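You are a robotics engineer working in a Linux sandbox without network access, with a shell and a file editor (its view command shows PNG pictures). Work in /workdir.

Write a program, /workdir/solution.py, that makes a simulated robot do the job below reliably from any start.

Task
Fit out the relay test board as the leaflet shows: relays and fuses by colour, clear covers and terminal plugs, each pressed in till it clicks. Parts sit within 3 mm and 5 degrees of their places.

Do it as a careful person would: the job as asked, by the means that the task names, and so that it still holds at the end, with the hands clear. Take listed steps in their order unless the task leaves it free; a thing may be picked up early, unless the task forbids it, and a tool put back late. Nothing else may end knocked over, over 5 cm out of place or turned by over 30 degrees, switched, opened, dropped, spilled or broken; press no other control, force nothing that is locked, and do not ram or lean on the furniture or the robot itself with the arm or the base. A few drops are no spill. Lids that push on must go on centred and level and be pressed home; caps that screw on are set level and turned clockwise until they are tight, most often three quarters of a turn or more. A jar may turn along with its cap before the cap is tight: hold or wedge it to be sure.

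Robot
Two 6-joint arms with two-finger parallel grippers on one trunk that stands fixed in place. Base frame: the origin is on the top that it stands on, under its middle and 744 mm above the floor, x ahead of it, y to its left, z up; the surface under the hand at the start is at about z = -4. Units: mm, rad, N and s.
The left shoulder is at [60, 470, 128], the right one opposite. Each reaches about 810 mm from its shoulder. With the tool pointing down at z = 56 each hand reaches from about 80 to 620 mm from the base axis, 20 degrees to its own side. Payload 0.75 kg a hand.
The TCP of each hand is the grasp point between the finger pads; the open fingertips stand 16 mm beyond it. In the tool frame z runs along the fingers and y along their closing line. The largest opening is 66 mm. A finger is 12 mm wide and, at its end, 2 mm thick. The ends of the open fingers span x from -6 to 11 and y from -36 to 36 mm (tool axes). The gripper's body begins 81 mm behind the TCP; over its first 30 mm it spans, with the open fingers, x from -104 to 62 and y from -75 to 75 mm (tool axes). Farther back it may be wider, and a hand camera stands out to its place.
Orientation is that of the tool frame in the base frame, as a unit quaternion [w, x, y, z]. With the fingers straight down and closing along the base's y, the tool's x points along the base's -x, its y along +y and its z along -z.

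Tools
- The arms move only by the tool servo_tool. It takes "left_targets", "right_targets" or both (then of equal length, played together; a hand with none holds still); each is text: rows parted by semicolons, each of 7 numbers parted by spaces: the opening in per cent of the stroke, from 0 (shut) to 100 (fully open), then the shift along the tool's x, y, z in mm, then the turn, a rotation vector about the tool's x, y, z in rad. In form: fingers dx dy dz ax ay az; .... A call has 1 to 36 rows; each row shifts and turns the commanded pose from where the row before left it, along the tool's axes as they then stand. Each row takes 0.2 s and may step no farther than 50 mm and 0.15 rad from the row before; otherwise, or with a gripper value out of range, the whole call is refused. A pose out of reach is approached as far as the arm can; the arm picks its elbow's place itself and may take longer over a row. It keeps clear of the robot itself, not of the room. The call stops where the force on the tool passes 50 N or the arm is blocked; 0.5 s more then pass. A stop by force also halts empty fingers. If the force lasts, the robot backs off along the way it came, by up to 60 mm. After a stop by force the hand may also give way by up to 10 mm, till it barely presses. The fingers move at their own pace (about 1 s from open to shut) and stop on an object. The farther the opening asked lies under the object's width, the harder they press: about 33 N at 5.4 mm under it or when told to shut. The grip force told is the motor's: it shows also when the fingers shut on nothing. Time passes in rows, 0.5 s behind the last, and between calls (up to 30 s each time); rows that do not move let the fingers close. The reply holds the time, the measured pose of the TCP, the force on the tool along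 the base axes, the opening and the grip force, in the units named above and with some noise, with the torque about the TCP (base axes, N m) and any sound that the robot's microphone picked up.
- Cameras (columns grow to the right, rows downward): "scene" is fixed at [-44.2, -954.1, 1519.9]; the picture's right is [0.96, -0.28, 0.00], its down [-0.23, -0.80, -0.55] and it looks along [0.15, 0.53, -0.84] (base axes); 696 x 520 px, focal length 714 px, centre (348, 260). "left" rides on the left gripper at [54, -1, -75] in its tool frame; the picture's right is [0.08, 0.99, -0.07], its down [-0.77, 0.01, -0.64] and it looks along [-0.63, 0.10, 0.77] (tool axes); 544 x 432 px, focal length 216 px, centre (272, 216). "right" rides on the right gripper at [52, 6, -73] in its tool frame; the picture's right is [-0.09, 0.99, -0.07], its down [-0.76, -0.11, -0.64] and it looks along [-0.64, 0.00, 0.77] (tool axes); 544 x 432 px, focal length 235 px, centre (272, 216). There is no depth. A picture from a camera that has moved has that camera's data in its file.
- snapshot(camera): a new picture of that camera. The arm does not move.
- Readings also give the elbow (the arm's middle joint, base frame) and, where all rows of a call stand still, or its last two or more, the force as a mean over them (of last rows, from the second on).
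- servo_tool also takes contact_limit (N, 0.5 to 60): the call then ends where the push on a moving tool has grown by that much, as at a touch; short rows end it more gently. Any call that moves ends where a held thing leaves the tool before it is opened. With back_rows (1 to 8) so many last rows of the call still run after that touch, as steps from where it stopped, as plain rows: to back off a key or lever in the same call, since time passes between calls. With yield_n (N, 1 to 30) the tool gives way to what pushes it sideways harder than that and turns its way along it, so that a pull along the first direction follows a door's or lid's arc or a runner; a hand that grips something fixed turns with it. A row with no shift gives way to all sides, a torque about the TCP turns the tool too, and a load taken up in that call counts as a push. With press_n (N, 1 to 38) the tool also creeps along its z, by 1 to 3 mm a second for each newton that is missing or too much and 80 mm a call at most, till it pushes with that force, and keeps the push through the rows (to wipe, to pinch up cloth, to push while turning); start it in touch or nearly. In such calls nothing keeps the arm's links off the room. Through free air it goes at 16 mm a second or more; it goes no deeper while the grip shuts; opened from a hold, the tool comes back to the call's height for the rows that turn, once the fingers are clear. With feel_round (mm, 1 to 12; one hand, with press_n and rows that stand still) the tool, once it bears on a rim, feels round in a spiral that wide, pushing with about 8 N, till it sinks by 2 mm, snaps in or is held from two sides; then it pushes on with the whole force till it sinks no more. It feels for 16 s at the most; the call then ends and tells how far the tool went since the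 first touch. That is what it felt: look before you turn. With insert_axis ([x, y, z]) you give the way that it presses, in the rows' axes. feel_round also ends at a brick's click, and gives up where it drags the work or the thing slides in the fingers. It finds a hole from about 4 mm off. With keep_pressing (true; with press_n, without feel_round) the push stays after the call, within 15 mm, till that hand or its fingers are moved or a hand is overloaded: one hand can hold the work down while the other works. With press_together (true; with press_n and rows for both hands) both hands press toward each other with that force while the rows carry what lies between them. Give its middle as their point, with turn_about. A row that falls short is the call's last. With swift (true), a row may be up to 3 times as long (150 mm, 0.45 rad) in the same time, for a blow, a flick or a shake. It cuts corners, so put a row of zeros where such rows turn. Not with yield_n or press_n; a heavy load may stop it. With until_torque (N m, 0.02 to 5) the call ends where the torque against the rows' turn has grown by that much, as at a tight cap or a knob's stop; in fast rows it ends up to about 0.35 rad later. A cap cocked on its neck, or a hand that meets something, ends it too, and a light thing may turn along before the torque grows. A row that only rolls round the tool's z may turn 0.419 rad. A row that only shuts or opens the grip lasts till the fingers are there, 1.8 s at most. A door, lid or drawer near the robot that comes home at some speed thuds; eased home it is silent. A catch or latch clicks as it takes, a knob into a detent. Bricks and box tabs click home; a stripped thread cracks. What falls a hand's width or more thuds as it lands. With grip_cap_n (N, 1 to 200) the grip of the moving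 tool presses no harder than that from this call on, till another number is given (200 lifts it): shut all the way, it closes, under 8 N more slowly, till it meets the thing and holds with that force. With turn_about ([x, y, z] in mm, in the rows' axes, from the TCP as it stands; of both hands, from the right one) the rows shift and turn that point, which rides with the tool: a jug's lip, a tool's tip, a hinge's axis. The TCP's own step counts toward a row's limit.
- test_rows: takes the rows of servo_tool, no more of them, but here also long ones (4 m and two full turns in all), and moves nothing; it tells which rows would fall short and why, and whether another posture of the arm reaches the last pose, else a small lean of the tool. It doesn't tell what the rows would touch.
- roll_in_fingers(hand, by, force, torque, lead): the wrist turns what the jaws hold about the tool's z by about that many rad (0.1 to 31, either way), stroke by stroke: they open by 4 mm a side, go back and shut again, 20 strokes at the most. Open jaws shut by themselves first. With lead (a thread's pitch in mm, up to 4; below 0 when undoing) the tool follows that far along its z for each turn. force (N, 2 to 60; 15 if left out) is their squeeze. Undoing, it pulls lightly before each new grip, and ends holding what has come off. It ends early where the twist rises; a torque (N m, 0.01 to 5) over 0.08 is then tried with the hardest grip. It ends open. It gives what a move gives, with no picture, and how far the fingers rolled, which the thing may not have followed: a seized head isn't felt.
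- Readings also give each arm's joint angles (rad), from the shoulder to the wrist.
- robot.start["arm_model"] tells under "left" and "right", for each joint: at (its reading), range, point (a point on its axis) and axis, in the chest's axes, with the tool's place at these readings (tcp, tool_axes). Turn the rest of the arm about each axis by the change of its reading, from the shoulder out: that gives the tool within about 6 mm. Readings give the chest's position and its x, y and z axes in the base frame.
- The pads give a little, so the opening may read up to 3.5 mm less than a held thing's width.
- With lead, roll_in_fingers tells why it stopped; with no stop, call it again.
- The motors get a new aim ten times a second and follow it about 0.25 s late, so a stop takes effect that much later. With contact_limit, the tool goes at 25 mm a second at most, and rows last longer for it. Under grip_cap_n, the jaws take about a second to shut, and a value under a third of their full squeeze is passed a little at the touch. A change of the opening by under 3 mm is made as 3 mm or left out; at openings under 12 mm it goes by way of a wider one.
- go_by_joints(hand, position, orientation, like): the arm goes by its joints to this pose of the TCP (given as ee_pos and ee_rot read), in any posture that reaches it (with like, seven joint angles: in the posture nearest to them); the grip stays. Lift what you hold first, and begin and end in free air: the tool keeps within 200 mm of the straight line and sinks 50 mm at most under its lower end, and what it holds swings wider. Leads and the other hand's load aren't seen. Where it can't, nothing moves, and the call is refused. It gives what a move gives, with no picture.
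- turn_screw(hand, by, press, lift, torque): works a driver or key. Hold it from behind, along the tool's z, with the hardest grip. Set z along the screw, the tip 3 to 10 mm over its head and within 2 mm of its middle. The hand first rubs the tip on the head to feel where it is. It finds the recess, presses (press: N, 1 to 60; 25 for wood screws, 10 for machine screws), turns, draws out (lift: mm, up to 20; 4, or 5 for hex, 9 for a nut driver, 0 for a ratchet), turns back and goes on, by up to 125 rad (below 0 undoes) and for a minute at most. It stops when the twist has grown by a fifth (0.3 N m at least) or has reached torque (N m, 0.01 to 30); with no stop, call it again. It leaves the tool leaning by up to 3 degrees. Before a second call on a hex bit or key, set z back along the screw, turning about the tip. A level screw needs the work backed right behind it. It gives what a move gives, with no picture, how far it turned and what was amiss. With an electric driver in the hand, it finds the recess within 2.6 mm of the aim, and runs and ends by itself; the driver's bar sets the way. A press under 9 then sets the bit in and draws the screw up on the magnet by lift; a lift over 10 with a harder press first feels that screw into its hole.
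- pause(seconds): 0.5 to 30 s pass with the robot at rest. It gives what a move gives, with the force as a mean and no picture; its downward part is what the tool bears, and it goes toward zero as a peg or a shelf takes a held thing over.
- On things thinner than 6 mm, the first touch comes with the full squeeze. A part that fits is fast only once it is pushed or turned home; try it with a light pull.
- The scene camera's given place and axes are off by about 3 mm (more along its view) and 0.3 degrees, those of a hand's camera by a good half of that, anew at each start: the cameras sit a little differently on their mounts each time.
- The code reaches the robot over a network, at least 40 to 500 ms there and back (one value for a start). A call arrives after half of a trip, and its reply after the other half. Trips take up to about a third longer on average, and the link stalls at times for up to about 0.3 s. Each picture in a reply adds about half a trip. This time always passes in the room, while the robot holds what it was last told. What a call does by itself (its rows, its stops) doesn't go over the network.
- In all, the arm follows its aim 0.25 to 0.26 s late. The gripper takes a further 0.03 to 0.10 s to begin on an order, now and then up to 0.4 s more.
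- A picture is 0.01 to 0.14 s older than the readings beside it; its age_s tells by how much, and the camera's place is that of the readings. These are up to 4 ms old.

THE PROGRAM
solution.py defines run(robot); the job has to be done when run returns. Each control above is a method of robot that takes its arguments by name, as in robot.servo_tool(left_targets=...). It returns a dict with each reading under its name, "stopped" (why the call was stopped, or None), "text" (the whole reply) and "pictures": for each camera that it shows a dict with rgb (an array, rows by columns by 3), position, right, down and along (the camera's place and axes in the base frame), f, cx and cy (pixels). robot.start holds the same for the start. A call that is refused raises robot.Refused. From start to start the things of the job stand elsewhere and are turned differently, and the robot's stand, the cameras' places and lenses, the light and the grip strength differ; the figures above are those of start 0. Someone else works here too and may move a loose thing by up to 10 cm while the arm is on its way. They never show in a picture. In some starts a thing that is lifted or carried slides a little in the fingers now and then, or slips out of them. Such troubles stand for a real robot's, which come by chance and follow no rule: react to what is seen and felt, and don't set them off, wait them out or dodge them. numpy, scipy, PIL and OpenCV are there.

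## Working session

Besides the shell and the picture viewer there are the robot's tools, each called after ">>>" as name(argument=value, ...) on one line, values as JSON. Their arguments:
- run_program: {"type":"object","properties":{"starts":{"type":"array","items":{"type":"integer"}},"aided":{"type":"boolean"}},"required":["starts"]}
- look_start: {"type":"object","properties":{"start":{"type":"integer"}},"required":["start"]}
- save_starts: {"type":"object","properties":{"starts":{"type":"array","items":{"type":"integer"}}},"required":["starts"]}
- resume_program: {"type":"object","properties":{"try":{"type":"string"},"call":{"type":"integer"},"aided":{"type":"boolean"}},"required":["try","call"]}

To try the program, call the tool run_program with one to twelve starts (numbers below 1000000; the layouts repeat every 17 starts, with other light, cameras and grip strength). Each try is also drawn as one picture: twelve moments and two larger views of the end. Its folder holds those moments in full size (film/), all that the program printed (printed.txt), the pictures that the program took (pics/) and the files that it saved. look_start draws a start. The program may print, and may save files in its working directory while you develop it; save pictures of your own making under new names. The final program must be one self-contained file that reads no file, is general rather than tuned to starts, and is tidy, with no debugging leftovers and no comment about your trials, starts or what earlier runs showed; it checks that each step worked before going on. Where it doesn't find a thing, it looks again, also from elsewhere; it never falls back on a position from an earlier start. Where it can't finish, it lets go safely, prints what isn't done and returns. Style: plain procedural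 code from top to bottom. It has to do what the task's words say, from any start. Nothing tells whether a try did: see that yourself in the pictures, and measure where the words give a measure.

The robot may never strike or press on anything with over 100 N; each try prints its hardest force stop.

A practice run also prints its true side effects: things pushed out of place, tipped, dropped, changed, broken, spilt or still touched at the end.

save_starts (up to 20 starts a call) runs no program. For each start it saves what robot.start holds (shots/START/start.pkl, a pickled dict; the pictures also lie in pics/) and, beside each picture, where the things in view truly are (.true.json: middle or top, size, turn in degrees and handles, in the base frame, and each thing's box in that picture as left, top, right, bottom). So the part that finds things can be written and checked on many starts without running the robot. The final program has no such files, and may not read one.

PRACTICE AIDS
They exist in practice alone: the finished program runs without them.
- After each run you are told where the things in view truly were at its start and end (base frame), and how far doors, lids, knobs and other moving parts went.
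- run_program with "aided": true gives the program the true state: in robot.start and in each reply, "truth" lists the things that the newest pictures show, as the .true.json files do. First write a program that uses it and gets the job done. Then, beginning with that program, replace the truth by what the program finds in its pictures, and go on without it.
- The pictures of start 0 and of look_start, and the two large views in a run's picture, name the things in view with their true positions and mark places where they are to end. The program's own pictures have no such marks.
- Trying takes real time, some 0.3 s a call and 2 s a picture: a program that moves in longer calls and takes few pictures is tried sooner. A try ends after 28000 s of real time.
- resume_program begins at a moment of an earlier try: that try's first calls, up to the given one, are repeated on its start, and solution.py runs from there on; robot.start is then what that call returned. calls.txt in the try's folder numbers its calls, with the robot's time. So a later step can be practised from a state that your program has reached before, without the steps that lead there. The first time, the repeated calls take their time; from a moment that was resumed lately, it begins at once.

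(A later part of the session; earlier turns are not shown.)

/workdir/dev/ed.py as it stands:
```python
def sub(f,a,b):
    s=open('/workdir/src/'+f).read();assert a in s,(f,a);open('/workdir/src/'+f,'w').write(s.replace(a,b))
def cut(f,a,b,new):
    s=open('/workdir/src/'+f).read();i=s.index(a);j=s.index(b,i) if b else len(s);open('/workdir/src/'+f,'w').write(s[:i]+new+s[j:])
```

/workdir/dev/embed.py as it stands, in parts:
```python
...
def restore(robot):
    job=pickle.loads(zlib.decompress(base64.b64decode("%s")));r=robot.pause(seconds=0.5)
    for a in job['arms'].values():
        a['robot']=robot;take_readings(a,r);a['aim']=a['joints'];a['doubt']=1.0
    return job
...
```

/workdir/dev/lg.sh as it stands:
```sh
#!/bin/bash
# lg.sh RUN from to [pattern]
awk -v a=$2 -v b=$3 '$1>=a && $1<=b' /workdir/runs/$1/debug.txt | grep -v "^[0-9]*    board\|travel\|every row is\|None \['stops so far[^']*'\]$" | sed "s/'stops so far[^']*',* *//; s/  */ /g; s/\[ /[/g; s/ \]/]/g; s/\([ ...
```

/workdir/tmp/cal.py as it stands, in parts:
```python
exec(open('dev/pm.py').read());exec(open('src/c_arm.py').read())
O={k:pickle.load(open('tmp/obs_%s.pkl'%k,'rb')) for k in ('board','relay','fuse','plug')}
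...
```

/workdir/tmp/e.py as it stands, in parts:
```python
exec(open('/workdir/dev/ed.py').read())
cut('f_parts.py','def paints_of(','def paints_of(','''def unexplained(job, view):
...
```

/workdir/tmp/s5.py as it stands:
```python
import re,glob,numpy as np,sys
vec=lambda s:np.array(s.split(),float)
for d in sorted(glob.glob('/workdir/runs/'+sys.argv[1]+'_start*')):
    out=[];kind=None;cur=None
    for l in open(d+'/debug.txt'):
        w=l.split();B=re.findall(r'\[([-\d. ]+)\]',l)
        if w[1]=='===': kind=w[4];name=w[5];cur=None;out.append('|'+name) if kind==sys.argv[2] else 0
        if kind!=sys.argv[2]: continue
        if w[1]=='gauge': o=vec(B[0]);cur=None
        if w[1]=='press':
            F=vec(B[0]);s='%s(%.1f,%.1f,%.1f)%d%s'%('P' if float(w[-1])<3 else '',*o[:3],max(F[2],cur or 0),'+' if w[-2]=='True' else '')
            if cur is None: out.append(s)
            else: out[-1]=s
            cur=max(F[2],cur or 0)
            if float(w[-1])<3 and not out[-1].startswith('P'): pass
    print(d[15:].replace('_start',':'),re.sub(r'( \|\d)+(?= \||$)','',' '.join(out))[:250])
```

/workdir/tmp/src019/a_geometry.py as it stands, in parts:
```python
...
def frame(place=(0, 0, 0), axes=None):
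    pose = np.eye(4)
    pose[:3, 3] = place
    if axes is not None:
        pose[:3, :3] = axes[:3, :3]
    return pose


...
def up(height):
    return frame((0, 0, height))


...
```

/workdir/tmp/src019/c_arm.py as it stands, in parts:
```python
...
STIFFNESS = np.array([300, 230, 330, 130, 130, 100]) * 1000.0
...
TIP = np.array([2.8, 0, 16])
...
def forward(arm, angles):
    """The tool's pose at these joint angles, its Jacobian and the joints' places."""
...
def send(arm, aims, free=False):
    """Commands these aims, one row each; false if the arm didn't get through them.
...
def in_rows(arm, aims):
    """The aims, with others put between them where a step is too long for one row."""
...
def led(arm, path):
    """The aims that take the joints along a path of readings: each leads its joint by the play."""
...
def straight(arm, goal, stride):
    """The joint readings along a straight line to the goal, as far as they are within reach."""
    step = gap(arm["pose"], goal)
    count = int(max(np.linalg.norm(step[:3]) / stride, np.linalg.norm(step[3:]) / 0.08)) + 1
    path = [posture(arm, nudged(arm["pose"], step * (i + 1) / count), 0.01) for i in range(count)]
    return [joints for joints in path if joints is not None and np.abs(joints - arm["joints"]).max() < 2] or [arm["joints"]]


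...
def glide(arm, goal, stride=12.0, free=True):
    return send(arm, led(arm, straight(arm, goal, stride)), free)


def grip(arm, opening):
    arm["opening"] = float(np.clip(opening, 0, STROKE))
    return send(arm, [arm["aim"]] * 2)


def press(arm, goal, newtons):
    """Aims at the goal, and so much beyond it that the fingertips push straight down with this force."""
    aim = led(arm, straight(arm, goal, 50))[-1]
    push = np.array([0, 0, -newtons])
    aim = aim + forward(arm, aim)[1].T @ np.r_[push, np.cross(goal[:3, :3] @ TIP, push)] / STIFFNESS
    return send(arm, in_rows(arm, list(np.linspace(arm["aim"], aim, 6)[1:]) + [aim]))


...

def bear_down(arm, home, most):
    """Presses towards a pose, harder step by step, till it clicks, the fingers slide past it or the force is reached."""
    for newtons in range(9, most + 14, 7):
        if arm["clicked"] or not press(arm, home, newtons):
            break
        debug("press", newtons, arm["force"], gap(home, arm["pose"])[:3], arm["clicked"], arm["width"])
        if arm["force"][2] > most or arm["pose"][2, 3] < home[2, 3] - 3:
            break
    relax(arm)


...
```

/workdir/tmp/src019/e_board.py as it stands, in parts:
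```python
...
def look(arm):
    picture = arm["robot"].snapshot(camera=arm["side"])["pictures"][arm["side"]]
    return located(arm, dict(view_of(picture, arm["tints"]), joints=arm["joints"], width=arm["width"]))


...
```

```bash
cd /workdir && python tmp/s5.py '020' relay | cut -c1-200 | head -70; cat dev/st.py
```

```text
20:19 |4 (-0.1,-0.0,6.1)28+ |1 (-0.2,-1.7,5.0)28 (-0.1,-1.6,4.9)31 P(-0.2,-1.4,4.3)0 |3 (-0.2,-1.2,5.0)27+ |2 (-0.3,-0.5,5.9)30+
20:20 |4 (-0.5,-1.3,4.6)31 P(0.7,-0.5,-1.0)28+ |1 (-0.4,-1.0,4.8)22+ |3 (-0.3,-1.7,5.2)30+ |2 (0.2,0.0,5.4)25+
20:23 |4 (-0.0,-0.0,4.0)26+ |1 (-0.2,-1.8,5.2)30 P(-0.1,-0.9,3.8)27+ |3 (-0.0,-1.5,5.1)30 P(-0.0,-0.9,3.9)26+ |2 (-0.2,-0.9,4.9)25+
20:28 |4 (0.9,-1.6,5.9)26+ |1 (-0.3,-0.6,5.5)31+ |3 (-0.1,0.0,5.2)25+ |2 (-0.3,-0.1,5.3)15+
20:29 |4 (-0.3,-0.9,5.8)30 (-0.1,-1.2,4.7)40 (-0.0,-1.2,5.5)28 |4 (-0.3,-0.2,6.0)30 P(-0.3,0.3,0.9)3+ |1 (-0.3,-1.5,5.5)37 (-0.3,-1.6,5.4)27 P(-0.2,-1.6,4.8)4 |1 (-0.4,-0.9,5.8)32 (-0.4,-0.8,5.6)27 P(
20:32 |1 (-0.4,0.7,4.5)36+ |4 (-0.2,1.4,5.0)16+ |2 (-0.3,0.8,4.3)15+ |3 (0.3,1.7,5.7)17+
20:33 |4 (-0.4,-1.3,5.7)34+ |1 (0.0,-0.4,4.9)18+ |3 (-1.3,-0.4,3.3)15+ |2 (0.1,-0.9,3.6)15+
20:35 |4 (-0.1,-0.5,5.0)24+ |3 (-0.1,-0.0,3.8)12+ |1 (-0.1,1.1,4.6)16+ |2 (-0.2,-0.5,4.2)15+
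20:36 |4 (-0.2,-0.4,6.2)30+ |1 (-0.3,-0.9,4.0)31 P(-0.1,-0.9,0.6)15+ |3 (-0.2,0.2,5.5)27+ |2 (-0.3,-1.1,4.5)27 P(-0.4,-0.9,3.7)31+
20:37 |4 |4 (-0.4,-1.0,5.0)29 P(-0.3,-0.7,3.2)24+ |1 (-0.2,0.2,5.2)24+ |3 (-0.3,-1.2,4.8)31+ |2 (0.7,-0.6,4.8)31 (0.9,-0.6,4.9)29 P(0.9,-1.7,4.7)2 |3 (0.2,-0.3,4.8)30+ |2 P(-0.3,0.1,5.5)43 |3 (0.2,0.2
20:41 |1 (-0.3,-0.0,4.3)29+ |4 (-0.1,1.4,5.1)30 P(-0.1,0.7,4.0)31+ |2 (-0.3,1.5,5.5)33+ |3 (0.9,-0.9,4.8)24+
20:49 |1 (-0.2,1.4,5.1)28 P(0.0,0.8,3.1)25+ |4 (-0.3,0.9,5.0)28 P(-0.2,1.1,4.0)29+ |2 (-0.4,0.5,5.8)31 P(-0.4,0.6,3.5)28+ |3 (-1.3,0.6,5.0)24+
# st.py RUN [from to] : short story; routine fits are one word
import sys,re
run=sys.argv[1];lo,hi=(int(sys.argv[2]),int(sys.argv[3])) if len(sys.argv)>2 else (0,99999)
eps=[]
for l in open('/workdir/runs/%s/debug.txt'%run):
    w=l.split();k=int(w[0]);T=l[l.index('T:')+2:].strip() if 'T:' in l else ''
    if w[1]=='===': eps.append([k,w[3][0]+w[4][0]+w[5],[],False])
    if not eps: continue
    e=eps[-1];s=None;odd=True
    if w[1]=='inspect':
        m=re.findall(r'-?\d+\.\d+(?:e-?\d+)?',l.split('T:')[0]);odd=w[2]=='True' or not m
        s='i(%s|%s)'%('%.2f y%d t%d'%(float(m[1]),float(m[2]),float(m[3])) if m else '-',T) if odd else 'i'
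    elif w[1]=='plan': m=re.search(r"\('(.)\w+', \((.*?)\)\)",l);s='P%.0f%s%s%s'%(float(w[2]),m[1],m[2].replace(' ',''),'' if 'seat' in l else '>rest');odd='seat' not in l
    elif w[1]=='near': odd=False;s='n%.2f'%float(w[2]) if float(w[2])<0.3 else None
    elif w[1]=='grip': odd=False;s='g%.0f/%.0f'%(float(w[2]),float(w[3])) if not -6<float(w[2])-float(w[3])<2.5 else None
    elif w[1]=='gauge': s='.';odd=False
    elif w[1]=='look_for': s='L%d'%l.count('array')
    elif w[1]=='DROP': s='DROP'+str([int(float(x)) for x in re.findall(r'-?\d+\.\d*',l)]).replace(' ','')
    elif w[1] in('LOST','SLID','BIAS','REFUSED'): s=w[1]
    elif w[1]=='!' and 'stopped' in l: s='STOP'
    elif w[1]=='!' and 'heard' in l: s=' '.join(re.findall('snap|pop|thud',l));odd=s!='snap'
    if s: e[2].append(s);e[3]|=odd or e[2].count('.')>7
out=''
for k,n,s,odd in eps:
    if lo<=k<=hi: out+=('\n%d %s: %s\n'%(k,n,re.sub(r'(L0 ){3,}',lambda m:'L0x%d '%(len(m[0])//3),' '.join(s).replace('. ','.')+' ')) if odd else n+' ')
print(run,out.replace('\n\n','\n'))
```

```bash
cd /workdir && cat runs/021_start19/printed.txt | cut -c1-200; head -3 runs/021_start19/calls.txt | cut -c1-200; wc -l runs/021_start19/calls.txt; cat dev/embed.py; ls tmp/*.py | tr '\n' ' '; dev/lg.sh 020_start19 83 135 | cut -c1-220
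```

```text
start [300.49  87.6   56.74] [-2.2  4.3 -0.4] 19.0 T:rel 307 90 41 y-9 t1
18 [300.43  88.03  56.73] [-2.2  4.4 -1.1] 19.7 T:rel 307 90 41 y-9 t0
22 [300.28  87.94  56.73] [-2.4  2.8 -1.2] 21.8 T:rel 304 91 43 y-11 t0
26 [300.28  87.94  56.73] [-2.8  3.5 -2.4] 25.7 T:rel 304 91 43 y-11 t0
35 [300.43  88.03  56.73] [-2.2  5.3 -2.2] 34.7 T:rel 304 91 43 y-11 t0
up [300.58  87.82  62.7 ] [ 0.  -1.4 -5.3] 34.7 T:rel 304 91 43 y-11 t0
up [300.75  87.24  71.17] [ 0.2 -1.4 -6.3] 34.7 T:rel 304 91 43 y-11 t0
up [300.73  87.31  78.11] [ 0.3 -0.3 -6. ] 34.7 T:rel 304 91 43 y-11 t0
up [300.23  88.13  85.58] [ 0.4 -0.8 -5.9] 34.7 T:rel 304 91 43 y-11 t0
1 3.7 s servo_tool
2 8.0 s servo_tool
3 10.4 s servo_tool
132 runs/021_start19/calls.txt
# embed.py RUN EXP.py : solution.py = src + rec + saved job + experiment
import sys,glob,zlib,base64
F=sorted(glob.glob('/workdir/src/*.py'))
blob=base64.b64encode(zlib.compress(open('/workdir/runs/%s/job.pkl'%sys.argv[1],'rb').read())).decode()
R='''
import zlib,base64
def restore(robot):
    job=pickle.loads(zlib.decompress(base64.b64decode("%s")));r=robot.pause(seconds=0.5)
    for a in job['arms'].values():
        a['robot']=robot;take_readings(a,r);a['aim']=a['joints'];a['doubt']=1.0
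    return job
'''%blob
open('/workdir/solution.py','w').write(''.join(open(f).read() for f in F+['/workdir/dev/rec.py'])+R+open(sys.argv[2]).read())
tmp/a.py tmp/b.py tmp/b2.py tmp/b3.py tmp/c.py tmp/cal.py tmp/ch.py tmp/ck.py tmp/d.py tmp/d2.py tmp/e.py tmp/e1.py tmp/e2.py tmp/e3.py tmp/e4.py tmp/e5.py tmp/e6.py tmp/ev.py tmp/fd.py tmp/fing.py tmp/fing2.py tmp/fitdims.py tmp/lib.py tmp/mk.py tmp/mk2.py tmp/mk3.py tmp/q.py tmp/s1.py tmp/s2.py tmp/s3.py tmp/s4.py tmp/s5.py tmp/stiff.py tmp/tab.py tmp/v1.py tmp/v2.py tmp/v3.py tmp/va.py tmp/vb.py tmp/x1.py 83 check 0.58 [-0.3 -0.3 -0.4 0.1 0.8 0.1] T:rel 283 -58 37 y-9 t0
83 === fill blue relay 1 []
86 inspect False ('blue', 0.5, 1.2, -113.2, 0.7) T:rel 272 209 19 y-114 t0
88 plan 0.0 ('left', (0, 0)) (0.0, 35.4) (0.0, 35.4) seat
91 near 0.56 1.16 [1.6 -0.6 1 -0.2 -0.2 -0.1] [-2 0.7 -0.4] T:rel 272 209 19 y-114 t0
92 down [-0.7 -0.6 1] [0.2 -0.4 4.6]
93 grip 19.0 22.41
95 held 0.47 [0.6 -0.2 0.2 0.2 -0.2 -0.7] T:rel 271 209 81 y-113 t0
98 gauge [-1.5 -1 12.5 0 0.6 0.2] q 0.45 held [0.2 -0.2 0 0.2 0.6 -0.4] F 3.8 T:rel 305 90 49 y-9 t0
100 gauge [-0.2 -1.7 5 -0.4 -0.4 -0.4] q 0.42 held [0.1 -0.3 -0.1 0.3 0.2 -0.3] F 13.6 T:rel 306 89 42 y-9 t2
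101 press 9 [-1.1 1.7 23.1] [0.1 -0.3 6] False 19.0
102 press 16 [-2.2 4.3 28.6] [0.3 0.3 4] False 19.0
104 gauge [-0.2 -1.1 4 -0.4 -0.1 -0.6] q 0.4 held [0.3 -0.3 -0.2 0.2 0.8 -0.3] F 1.2 T:rel 307 90 41 y-10 t1
106 gauge [-0.1 -1.6 8.1 -0.4 0.1 -0.6] q 0.42 held [0.3 -0.2 -0.2 0.2 0.8 -0.3] F -6.1 T:rel 307 89 45 y-10 t1
108 gauge [-0.1 -1.6 4.9 -0.4 0.2 -0.1] q 0.41 held [0.4 -0.2 -0.1 0.3 1 -0.3] F 8.6 T:rel 307 89 42 y-9 t1
110 press 9 [-4.2 7.2 23.4] [0.1 -0.2 5.5] False 19.0
111 press 16 [-1.4 3.6 31.4] [0.2 0.3 4] False 19.0
113 gauge [-0.2 -1.4 4.3 -0.8 0.8 -0.4] q 0.39 held [0.8 -0.3 -0.3 0.5 2 -0.1] F 1.5 T:rel 307 90 41 y-9 t1
121 press 9 [-2.7 4.7 0.3] [-0.8 1.8 -8.6] False 0.0
125 check 0.1 [0.2 0.1 -1.9 -0.9 2.2 -2.7] T:rel 325 152 14 y154 t123
125 LOST [304.1 88.1 114.2]
129 look_for [304.1 88.1 22] [(array([315., 151., 7]), 0.4, 1.0, 122.0)]
135 inspect True ('blue', 0.4, 1.1, -23.4, 122.7) T:rel 325 152 14 y154 t123
135 === fill blue relay 1 []
```

```bash
cd /workdir && cp -r src tmp/src021 && cat > tmp/p1.py <<'EOF'
exec(open('/workdir/dev/ed.py').read())
cut('c_arm.py','def press(arm, goal','def bear_down','''def give(arm, joints, newtons):
    """How far the aim must lie from these joint readings for the fingertips to push straight down with this force."""
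    pose, jacobian, _ = forward(arm, joints)
    push = np.array([0, 0, -newtons])
    return jacobian.T @ np.r_[push, np.cross(pose[:3, :3] @ TIP, push)] / STIFFNESS


def press(arm, goal, newtons):
    aim = led(arm, straight(arm, goal, 50))[-1]
    aim = aim + give(arm, aim, newtons)
    return send(arm, in_rows(arm, list(np.linspace(arm["aim"], aim, 6)[1:]) + [aim]))


def relax(arm):
    """Takes the push off the fingertips; on a catch that is still sprung, also what the joints' friction would keep of it."""
    aim = arm["joints"] + give(arm, arm["joints"], 0 if arm["clicked"] else -4.5)
    return send(arm, in_rows(arm, np.linspace(arm["aim"], aim, 4)[1:]))


''')
EOF
python tmp/p1.py && cat > tmp/e7.py <<'EOF'
def main(robot):
    job=restore(robot);arm=job['arms']['left'];arm['opening']=0;p=arm['pose']@frame(TIP)
    def show(tag): look(arm);print(tag,arm['pose'][:3,3],arm['force'],arm['width'],[t['centre'] for t in THINGS if 'relay' in t['name'] and abs(t['centre'][1]-90)<70])
    show('start')
    relax(arm);show('relax')
    relax(arm);show('relax')
    grip(arm,35);show('open')
    glide(arm,up(30)@arm['pose'],8);show('up')
EOF
python dev/embed.py 020_start19 tmp/e7.py; sed -n 108,116p runs/020_start19/calls.txt
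```

```text
108 295.4 s snapshot
109 300.2 s servo_tool
110 302.4 s servo_tool
111 304.5 s servo_tool
112 306.0 s servo_tool
113 306.4 s snapshot
114 308.4 s servo_tool
115 309.9 s servo_tool
116 312.7 s servo_tool
```

>>> resume_program(try="020_start19", call=113, aided=true)

```text
start 19: the program ran to its end; ended at 318 s after 10 calls; force stops 0; side effects: the hand isn't clear of rb relay4; picture: runs/022_start19/film.png
truly, at the start (base frame, mm): blue relay middle [329.0, 369.0, 19.0], turned 166.0 degrees; yellow relay middle [320.0, 314.0, 19.0], turned 35.0 degrees; yellow relay middle [284.0, 256.0, 19.0], turned 10.0 degrees; blue relay middle [272.0, 209.0, 19.0], turned 156.0 degrees; relay cover middle [410.0, 368.0, 19.0], turned 100.0 degrees; relay cover middle [369.0, 312.0, 19.0], turned -81.0 degrees; relay cover middle [375.0, 253.0, 19.0], turned 98.0 degrees; relay cover middle [366.0, 185.0, 19.0], turned -60.0 degrees; red fuse middle [189.0, -188.0, 16.0], turned -73.0 degrees; red fuse middle [203.0, -236.0, 16.0], turned -73.0 degrees; blue fuse middle [174.0, -140.0, 16.0], turned -73.0 degrees; red fuse middle [218.0, -283.0, 16.0], turned -73.0 degrees; terminal plug middle [89.0, -167.0, 13.0], turned -73.0 degrees; terminal plug middle [104.0, -214.0, 13.0], turned -73.0 degrees; terminal plug middle [140.0, -263.0, 12.0], turned -82.0 degrees; terminal plug middle [154.0, -302.0, 12.0], turned -66.0 degrees
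truly, at the end (base frame, mm): blue relay middle [283.0, -58.0, 37.0], turned -99.0 degrees; yellow relay middle [320.0, 314.0, 19.0], turned 35.0 degrees; yellow relay middle [284.0, 256.0, 19.0], turned 10.0 degrees; blue relay middle [306.0, 81.0, 42.0], turned -98.0 degrees; relay cover middle [410.0, 368.0, 19.0], turned 100.0 degrees; relay cover middle [369.0, 312.0, 19.0], turned -81.0 degrees; relay cover middle [375.0, 253.0, 19.0], turned 98.0 degrees; relay cover middle [366.0, 185.0, 19.0], turned -60.0 degrees; red fuse middle [189.0, -188.0, 16.0], turned -73.0 degrees; red fuse middle [203.0, -236.0, 16.0], turned -73.0 degrees; blue fuse middle [174.0, -140.0, 16.0], turned -73.0 degrees; red fuse middle [218.0, -283.0, 16.0], turned -73.0 degrees; terminal plug middle [89.0, -167.0, 13.0], turned -73.0 degrees; terminal plug middle [104.0, -214.0, 13.0], turned -73.0 degrees; terminal plug middle [140.0, -263.0, 12.0], turned -82.0 degrees; terminal plug middle [154.0, -302.0, 12.0], turned -66.0 degrees
start [300.49  87.6   56.74] [-2.   3.   1.5] 19.0 [[307.0, 90.0, 41.0]]
relax [300.64  87.69  56.74] [ 3.3 -5.6  0.5] 19.0 [[307.0, 89.0, 42.0]]
relax [300.64  87.69  56.74] [ 3.9 -4.9 -1. ] 19.0 [[307.0, 89.0, 42.0]]
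open [300.64  87.69  56.74] [ 1.3 -2.3 -3.7] 35.0 [[306.0, 85.0, 43.0]]
up [300.66  86.74  86.1 ] [-0.7 -0.8 -5.7] 35.0 [[306.0, 81.0, 42.0]]
```

```bash
cd /workdir && cp tmp/src021/c_arm.py src/c_arm.py && cat > tmp/e7.py <<'EOF'
def main(robot):
    job=restore(robot);arm=job['arms']['left'];arm['opening']=0;p=arm['pose']@frame(TIP)
    def show(tag): look(arm);print(tag,arm['pose'][:3,3],arm['force'],arm['width'],[t['centre'] for t in THINGS if 'relay' in t['name'] and abs(t['centre'][1]-90)<70])
    show('start')
    glide(arm,up(1.2)@arm['pose'],3,free=False);show('lift')
    relax(arm);show('relax')
    grip(arm,35);show('open')
    glide(arm,up(30)@arm['pose'],8);show('up')
EOF
python dev/embed.py 020_start19 tmp/e7.py
```

```text
(no output)
```

>>> resume_program(try="020_start19", call=113, aided=true)

```text
start 19: the program ran to its end; ended at 318 s after 10 calls; force stops 0; side effects: none; picture: runs/023_start19/film.png
truly, at the start (base frame, mm): blue relay middle [329.0, 369.0, 19.0], turned 166.0 degrees; yellow relay middle [320.0, 314.0, 19.0], turned 35.0 degrees; yellow relay middle [284.0, 256.0, 19.0], turned 10.0 degrees; blue relay middle [272.0, 209.0, 19.0], turned 156.0 degrees; relay cover middle [410.0, 368.0, 19.0], turned 100.0 degrees; relay cover middle [369.0, 312.0, 19.0], turned -81.0 degrees; relay cover middle [375.0, 253.0, 19.0], turned 98.0 degrees; relay cover middle [366.0, 185.0, 19.0], turned -60.0 degrees; red fuse middle [189.0, -188.0, 16.0], turned -73.0 degrees; red fuse middle [203.0, -236.0, 16.0], turned -73.0 degrees; blue fuse middle [174.0, -140.0, 16.0], turned -73.0 degrees; red fuse middle [218.0, -283.0, 16.0], turned -73.0 degrees; terminal plug middle [89.0, -167.0, 13.0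], turned -73.0 degrees; terminal plug middle [104.0, -214.0, 13.0], turned -73.0 degrees; terminal plug middle [140.0, -263.0, 12.0], turned -82.0 degrees; terminal plug middle [154.0, -302.0, 12.0], turned -66.0 degrees
truly, at the end (base frame, mm): blue relay middle [283.0, -58.0, 37.0], turned -99.0 degrees; yellow relay middle [320.0, 314.0, 19.0], turned 35.0 degrees; yellow relay middle [284.0, 256.0, 19.0], turned 10.0 degrees; blue relay middle [328.0, 174.0, 15.0], turned -104.0 degrees; relay cover middle [410.0, 368.0, 19.0], turned 100.0 degrees; relay cover middle [369.0, 312.0, 19.0], turned -81.0 degrees; relay cover middle [375.0, 253.0, 19.0], turned 98.0 degrees; relay cover middle [367.0, 186.0, 19.0], turned -62.0 degrees; red fuse middle [189.0, -188.0, 16.0], turned -73.0 degrees; red fuse middle [203.0, -236.0, 16.0], turned -73.0 degrees; blue fuse middle [174.0, -140.0, 16.0], turned -73.0 degrees; red fuse middle [218.0, -283.0, 16.0], turned -73.0 degrees; terminal plug middle [89.0, -167.0, 13.0], turned -73.0 degrees; terminal plug middle [104.0, -214.0, 13.0], turned -73.0 degrees; terminal plug middle [140.0, -263.0, 12.0], turned -82.0 degrees; terminal plug middle [154.0, -302.0, 12.0], turned -66.0 degrees
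start [300.49  87.6   56.74] [-2.   3.3  1.9] 19.0 [[307.0, 90.0, 41.0]]
lift [300.43  87.87  57.63] [ 0.1 -0.2 -4.8] 19.0 [[307.0, 90.0, 42.0]]
relax [300.35  87.82  57.63] [ 0.8 -0.2  0.4] 19.0 [[307.0, 90.0, 42.0]]
open [300.51  87.91  57.64] [ 0.  -0.9 -0.3] 35.0 [[308.0, 94.0, 43.0]]
up [300.1   87.65  86.87] [ 0.8 -1.4 -6. ] 35.0 []
```

```bash
cd /workdir && cat > tmp/e7.py <<'EOF'
def main(robot):
    job=restore(robot);arm=job['arms']['left'];arm['opening']=0;p=arm['pose']@frame(TIP)
    def show(tag): look(arm);print(tag,arm['pose'][:3,3],arm['force'],arm['width'],arm['clicked'],[t['centre'] for t in THINGS if 'relay' in t['name'] and abs(t['centre'][1]-90)<70])
    arm['clicked']=False
    bear_down(arm,up(-4.3)@arm['pose'],43);show('pressed')
    grip(arm,35);show('open')
    glide(arm,up(30)@arm['pose'],8);show('up')
    print(open('debug.txt').read())
EOF
python dev/embed.py 020_start19 tmp/e7.py
```

```text
(no output)
```

>>> resume_program(try="020_start19", call=113, aided=true)

```text
start 19: the program ran to its end; ended at 326 s after 12 calls; force stops 0; side effects: the hand isn't clear of rb relay4; picture: runs/024_start19/film.png
truly, at the start (base frame, mm): blue relay middle [329.0, 369.0, 19.0], turned 166.0 degrees; yellow relay middle [320.0, 314.0, 19.0], turned 35.0 degrees; yellow relay middle [284.0, 256.0, 19.0], turned 10.0 degrees; blue relay middle [272.0, 209.0, 19.0], turned 156.0 degrees; relay cover middle [410.0, 368.0, 19.0], turned 100.0 degrees; relay cover middle [369.0, 312.0, 19.0], turned -81.0 degrees; relay cover middle [375.0, 253.0, 19.0], turned 98.0 degrees; relay cover middle [366.0, 185.0, 19.0], turned -60.0 degrees; red fuse middle [189.0, -188.0, 16.0], turned -73.0 degrees; red fuse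 middle [203.0, -236.0, 16.0], turned -73.0 degrees; blue fuse middle [174.0, -140.0, 16.0], turned -73.0 degrees; red fuse middle [218.0, -283.0, 16.0], turned -73.0 degrees; terminal plug middle [89.0, -167.0, 13.0], turned -73.0 degrees; terminal plug middle [104.0, -214.0, 13.0], turned -73.0 degrees; terminal plug middle [140.0, -263.0, 12.0], turned -82.0 degrees; terminal plug middle [154.0, -302.0, 12.0], turned -66.0 degrees
truly, at the end (base frame, mm): blue relay middle [283.0, -58.0, 37.0], turned -99.0 degrees; yellow relay middle [320.0, 314.0, 19.0], turned 35.0 degrees; yellow relay middle [284.0, 256.0, 19.0], turned 10.0 degrees; blue relay middle [307.0, 91.0, 37.0], turned -99.0 degrees; relay cover middle [410.0, 368.0, 19.0], turned 100.0 degrees; relay cover middle [369.0, 312.0, 19.0], turned -81.0 degrees; relay cover middle [375.0, 253.0, 19.0], turned 98.0 degrees; relay cover middle [366.0, 185.0, 19.0], turned -60.0 degrees; red fuse middle [189.0, -188.0, 16.0], turned -73.0 degrees; red fuse middle [203.0, -236.0, 16.0], turned -73.0 degrees; blue fuse middle [174.0, -140.0, 16.0], turned -73.0 degrees; red fuse middle [218.0, -283.0, 16.0], turned -73.0 degrees; terminal plug middle [89.0, -167.0, 13.0], turned -73.0 degrees; terminal plug middle [104.0, -214.0, 13.0], turned -73.0 degrees; terminal plug middle [140.0, -263.0, 12.0], turned -82.0 degrees; terminal plug middle [154.0, -302.0, 12.0], turned -66.0 degrees
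pressed [300.57  88.32  50.87] [ 1.6 -3.   5.1] 19.0 True [[307.0, 91.0, 37.0]]
open [300.17  86.9   50.88] [ 1.7 -3.8  0.7] 35.0 True [[307.0, 91.0, 37.0]]
up [300.07  86.77  79.57] [ 0.  -0.6 -5.9] 35.0 True [[307.0, 91.0, 37.0]]
2 press 9 [-0.1  2.2 24.9] [-0.2  0.3  4.1] False 19.0
3 press 16 [-0.4  0.2 34.2] [-0.   0.4  3.3] False 19.0
4 press 23 [-6.9 10.4 33.4] [-0.7  0.7  2.7] False 19.0
5 press 30 [-9.8 15.4 39.5] [-0.6  0.4  2.9] False 19.0
6   ! None ['heard: snap']
6 press 37 [-1.4  2.2 45.7] [-0.1  0.4 -2.2] True 19.0
```

```bash
cd /workdir && for k in fuse plug cover; do echo == $k; python tmp/s5.py '020' $k | sed -E 's/\(([-0-9.]+),([-0-9.]+),([-0-9.]+)\)/(\3)/g' | cut -c1-170; done; python dev/st.py 020_start37 | cut -c1-260 | head -20
```

```text
== fuse
20:19 |3 |3 (6.4)39 |3 (7.5)25+ |1 (7.8)22+ |1 (5.7)17+ |2 (6.7)28+ |4 (6.6)22
20:20 |3 (6.0)15+ |1 (6.7)16+ |1 (7.1)15+ |2 (6.6)15+ |2 (7.0)17+ |4 (6.9)14+
20:23 |3 (7.4)16+ |1 (7.8)16+ |1 (7.4)16+ |2 (5.3)17+ |4 (7.5)16+
20:28 |3 (8.5)15+ |1 (8.5)16+ |2 (8.5)14+ |4 (8.3)15+
20:29 |3 (5.8)15+ |1 (7.3)18+ |1 (5.4)20+ |2 (6.6)18+ |4 (6.6)17+
20:32 |3 (6.7)33 |3 (6.9)17+ |4 (7.4)14+ |4 (7.2)17+ |2 (6.1)16+ |1 (6.1)16+
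20:33 |3 (5.4)17+ |1 (6.6)19+ |2 (7.0)18+ |4 (7.1)18+
20:35 |3 (8.4)28 P(4.4)0 |3 (8.1)22+ |1 (5.3)13+ |1 (8.1)20+ |2 (10.3)19+ |4 (7.7)27 P(3.6)33+
20:36 |3 (6.7)23+ |1 (7.0)33+ |1 (5.7)23+ |2 (5.4)20+ |4 (7.6)14+
20:37 |3 (4.3)15+ |1 (4.9)15+ |1 (5.4)18+ |2 (6.9)12+ |2 (6.6)17+ |4 (6.1)19+
20:41 |3 (7.9)16+ |4 (7.5)15+ |4 (8.3)17+ |2 (8.6)18+ |1 (7.4)14+
20:49 |3 (5.2)25 |3 (7.1)15+ |4 (7.6)14+ |4 (6.7)16+ |2 (5.3)17+ |1 (6.1)18+
== plug
20:19 |1 (2.4)38+ |2 (2.5)32+ |3 (3.2)34+ |4 (3.9)24+
20:20 |1 (3.5)15+ |2 (1.8)12+ |3 (2.2)17+ |4 (4.1)18+
20:23 |1 (3.2)18+ |2 (5.9)24+ |3 (3.2)18+ |4 (4.5)14+
20:28 |1 (6.2)30 P(6.3)22+ |2 (3.7)18+ |3 (5.2)23+ |4 (5.5)20+
20:29 |1 (3.0)19+ |2 (5.8)33 (7.8)27+ |3 (3.0)30+ |4 (4.9)22+
20:32 |4 (4.0)14+ |3 (2.5)17+ |2 (4.5)15+ |1 (3.5)19+
20:33 |1 (2.7)26+ |2 (1.7)28+ |3 (3.6)24+ |4 (3.3)36+
20:35 |1 (3.8)19+ |2 (1.5)15+ |4 (5.5)27 P(5.4)17+
20:36 |1 (5.1)16+ |2 (1.0)12+ |3 (3.2)15+ |4 (2.2)16+
20:37 |1 (3.3)28+ |2 (4.5)30+ |3 (2.8)23+ |4 (1.7)27+
20:41 |4 (3.9)25+ |3 (1.0)43+ P(3.5)36+ |2 (4.1)28+ |1 (4.6)29+
20:49 |4 (1.5)12 P(0.7)23+ |3 (4.4)29+ |2 (2.7)17+ |1 (3.6)17+
== cover
20:19 |4 (3.6)29+ |3 (1.1)28+ |2 (2.4)28+
20:20 |4 (3.1)21+ |3 (1.9)24+ |2 (1.7)26+ |1 (1.7)25+
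20:23 |4 (0.7)15+ |3 (1.2)17+ |2 (0.0)15+ |1 (2.4)13+
20:28 |4 (2.3)24+ |3 (1.4)23+ |2 (4.8)16+ |1 (1.4)24+
20:29 |4 (1.7)25+ |3 (2.3)34+ |2 (2.4)23+ |1 (2.1)25+
20:32 |1 (1.1)29+ |2 (2.1)26+ |3 (1.9)35+ |4 (0.8)22+
20:33 |4 (2.4)26+ |3 (1.5)29 P(-0.4)36 |2 (2.3)31+ |3 (1.5)27 P(-0.9)46 |1 (1.5)24+ |3 (3.0)30+
20:35 |4 (1.8)17+ |3 (3.0)15+ |2 (3.1)15+ |1 (1.7)15+
20:36 |4 (3.6)32+ |3 (2.7)25+ |2 (4.0)26+ |1 (3.5)28+
20:37 |4 (2.1)31+ |2 (2.4)22+ |3 (1.5)14+
20:41 |1 (3.1)28+ |2 (2.0)21+ |3 (3.3)26+ |4 (2.5)18+
20:49 |1 (2.1)24+ |2 (0.5)27 P(0.5)34+ |3 (4.4)21+ |4 (2.6)34+
020_start37 
52 br4: i P0l0,0 n0.06 LOST L0 L1 i(1.07 y-20 t0|rel 267 331 16 y-21 t0) 
73 br4: i(1.07 y-20 t0|rel 267 331 16 y-21 t0) P0l0,0 ...snap 
br1 yr3 
165 yr2: i P2l180,0 ......LOST L3 i(0.95 y-8 t85|rel 327 100 36 y-9 t85) 
219 yr2: i(0.97 y-8 t85|rel 327 100 36 y-9 t85) P25l270,32 n0.19 LOST L3 i(0.94 y-8 t85|rel 327 100 36 y-9 t85) 
240 yr2: i(0.95 y-8 t86|rel 327 100 36 y-9 t85) P24l270,32 n0.18 LOST L4 i(0.95 y-9 t85|rel 327 100 36 y-9 t85) 
261 yr2: i(0.96 y-8 t86|rel 327 100 36 y-9 t85) P25l270,32 n0.18 LOST L3 i(0.80 y167 t168|rel 327 100 36 y-9 t85) L1 i(1.04 y-12 t0|rel 313 30 34 y-12 t0) 
293 yr2: i(1.08 y-12 t0|rel 313 30 34 y-12 t0) P7l0,0 pop ...........SLID .pop . 
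353 yr3: i(1.13 y72 t0|rel 452 131 12 y73 t0) P8l90,22 ..snap L3 i(1.09 y-11 t0|rel 313 30 34 y-12 t0) 
398 yr2: i(1.06 y-11 t0|rel 313 30 34 y-12 t0) P7l0,0 pop ..snap STOP L3 i(0.93 y165 t162|rel 303 -19 34 y-12 t0) 
cc4 cc2 bf3 
540 rf1: i P20r0,0>rest ..snap 
566 rf1: P0l0,0 pop ..snap 
588 rf2: i P20r0,0>rest ..snap 
616 rf2: P0l0,0 pop ..snap 
rf4 gp1 gp2 gp3 gp4 
787 br1: i(-|rel 323 79 34 y-12 t0) 
794 br1: i(0.98 y165 t166|fus 273 39 28 y168 t0) P148l180,135>rest n0.17 LOST L2 i(0.94 y71 t96|rel 324 205 6 y-107 t97) L4 i(1.06 y72 t96|fus 293 136 28 y169 t1) 
835 yr3: i(1.01 y72 t96|rel 324 205 6 y-107 t97) P78l90,45 ............. 
```

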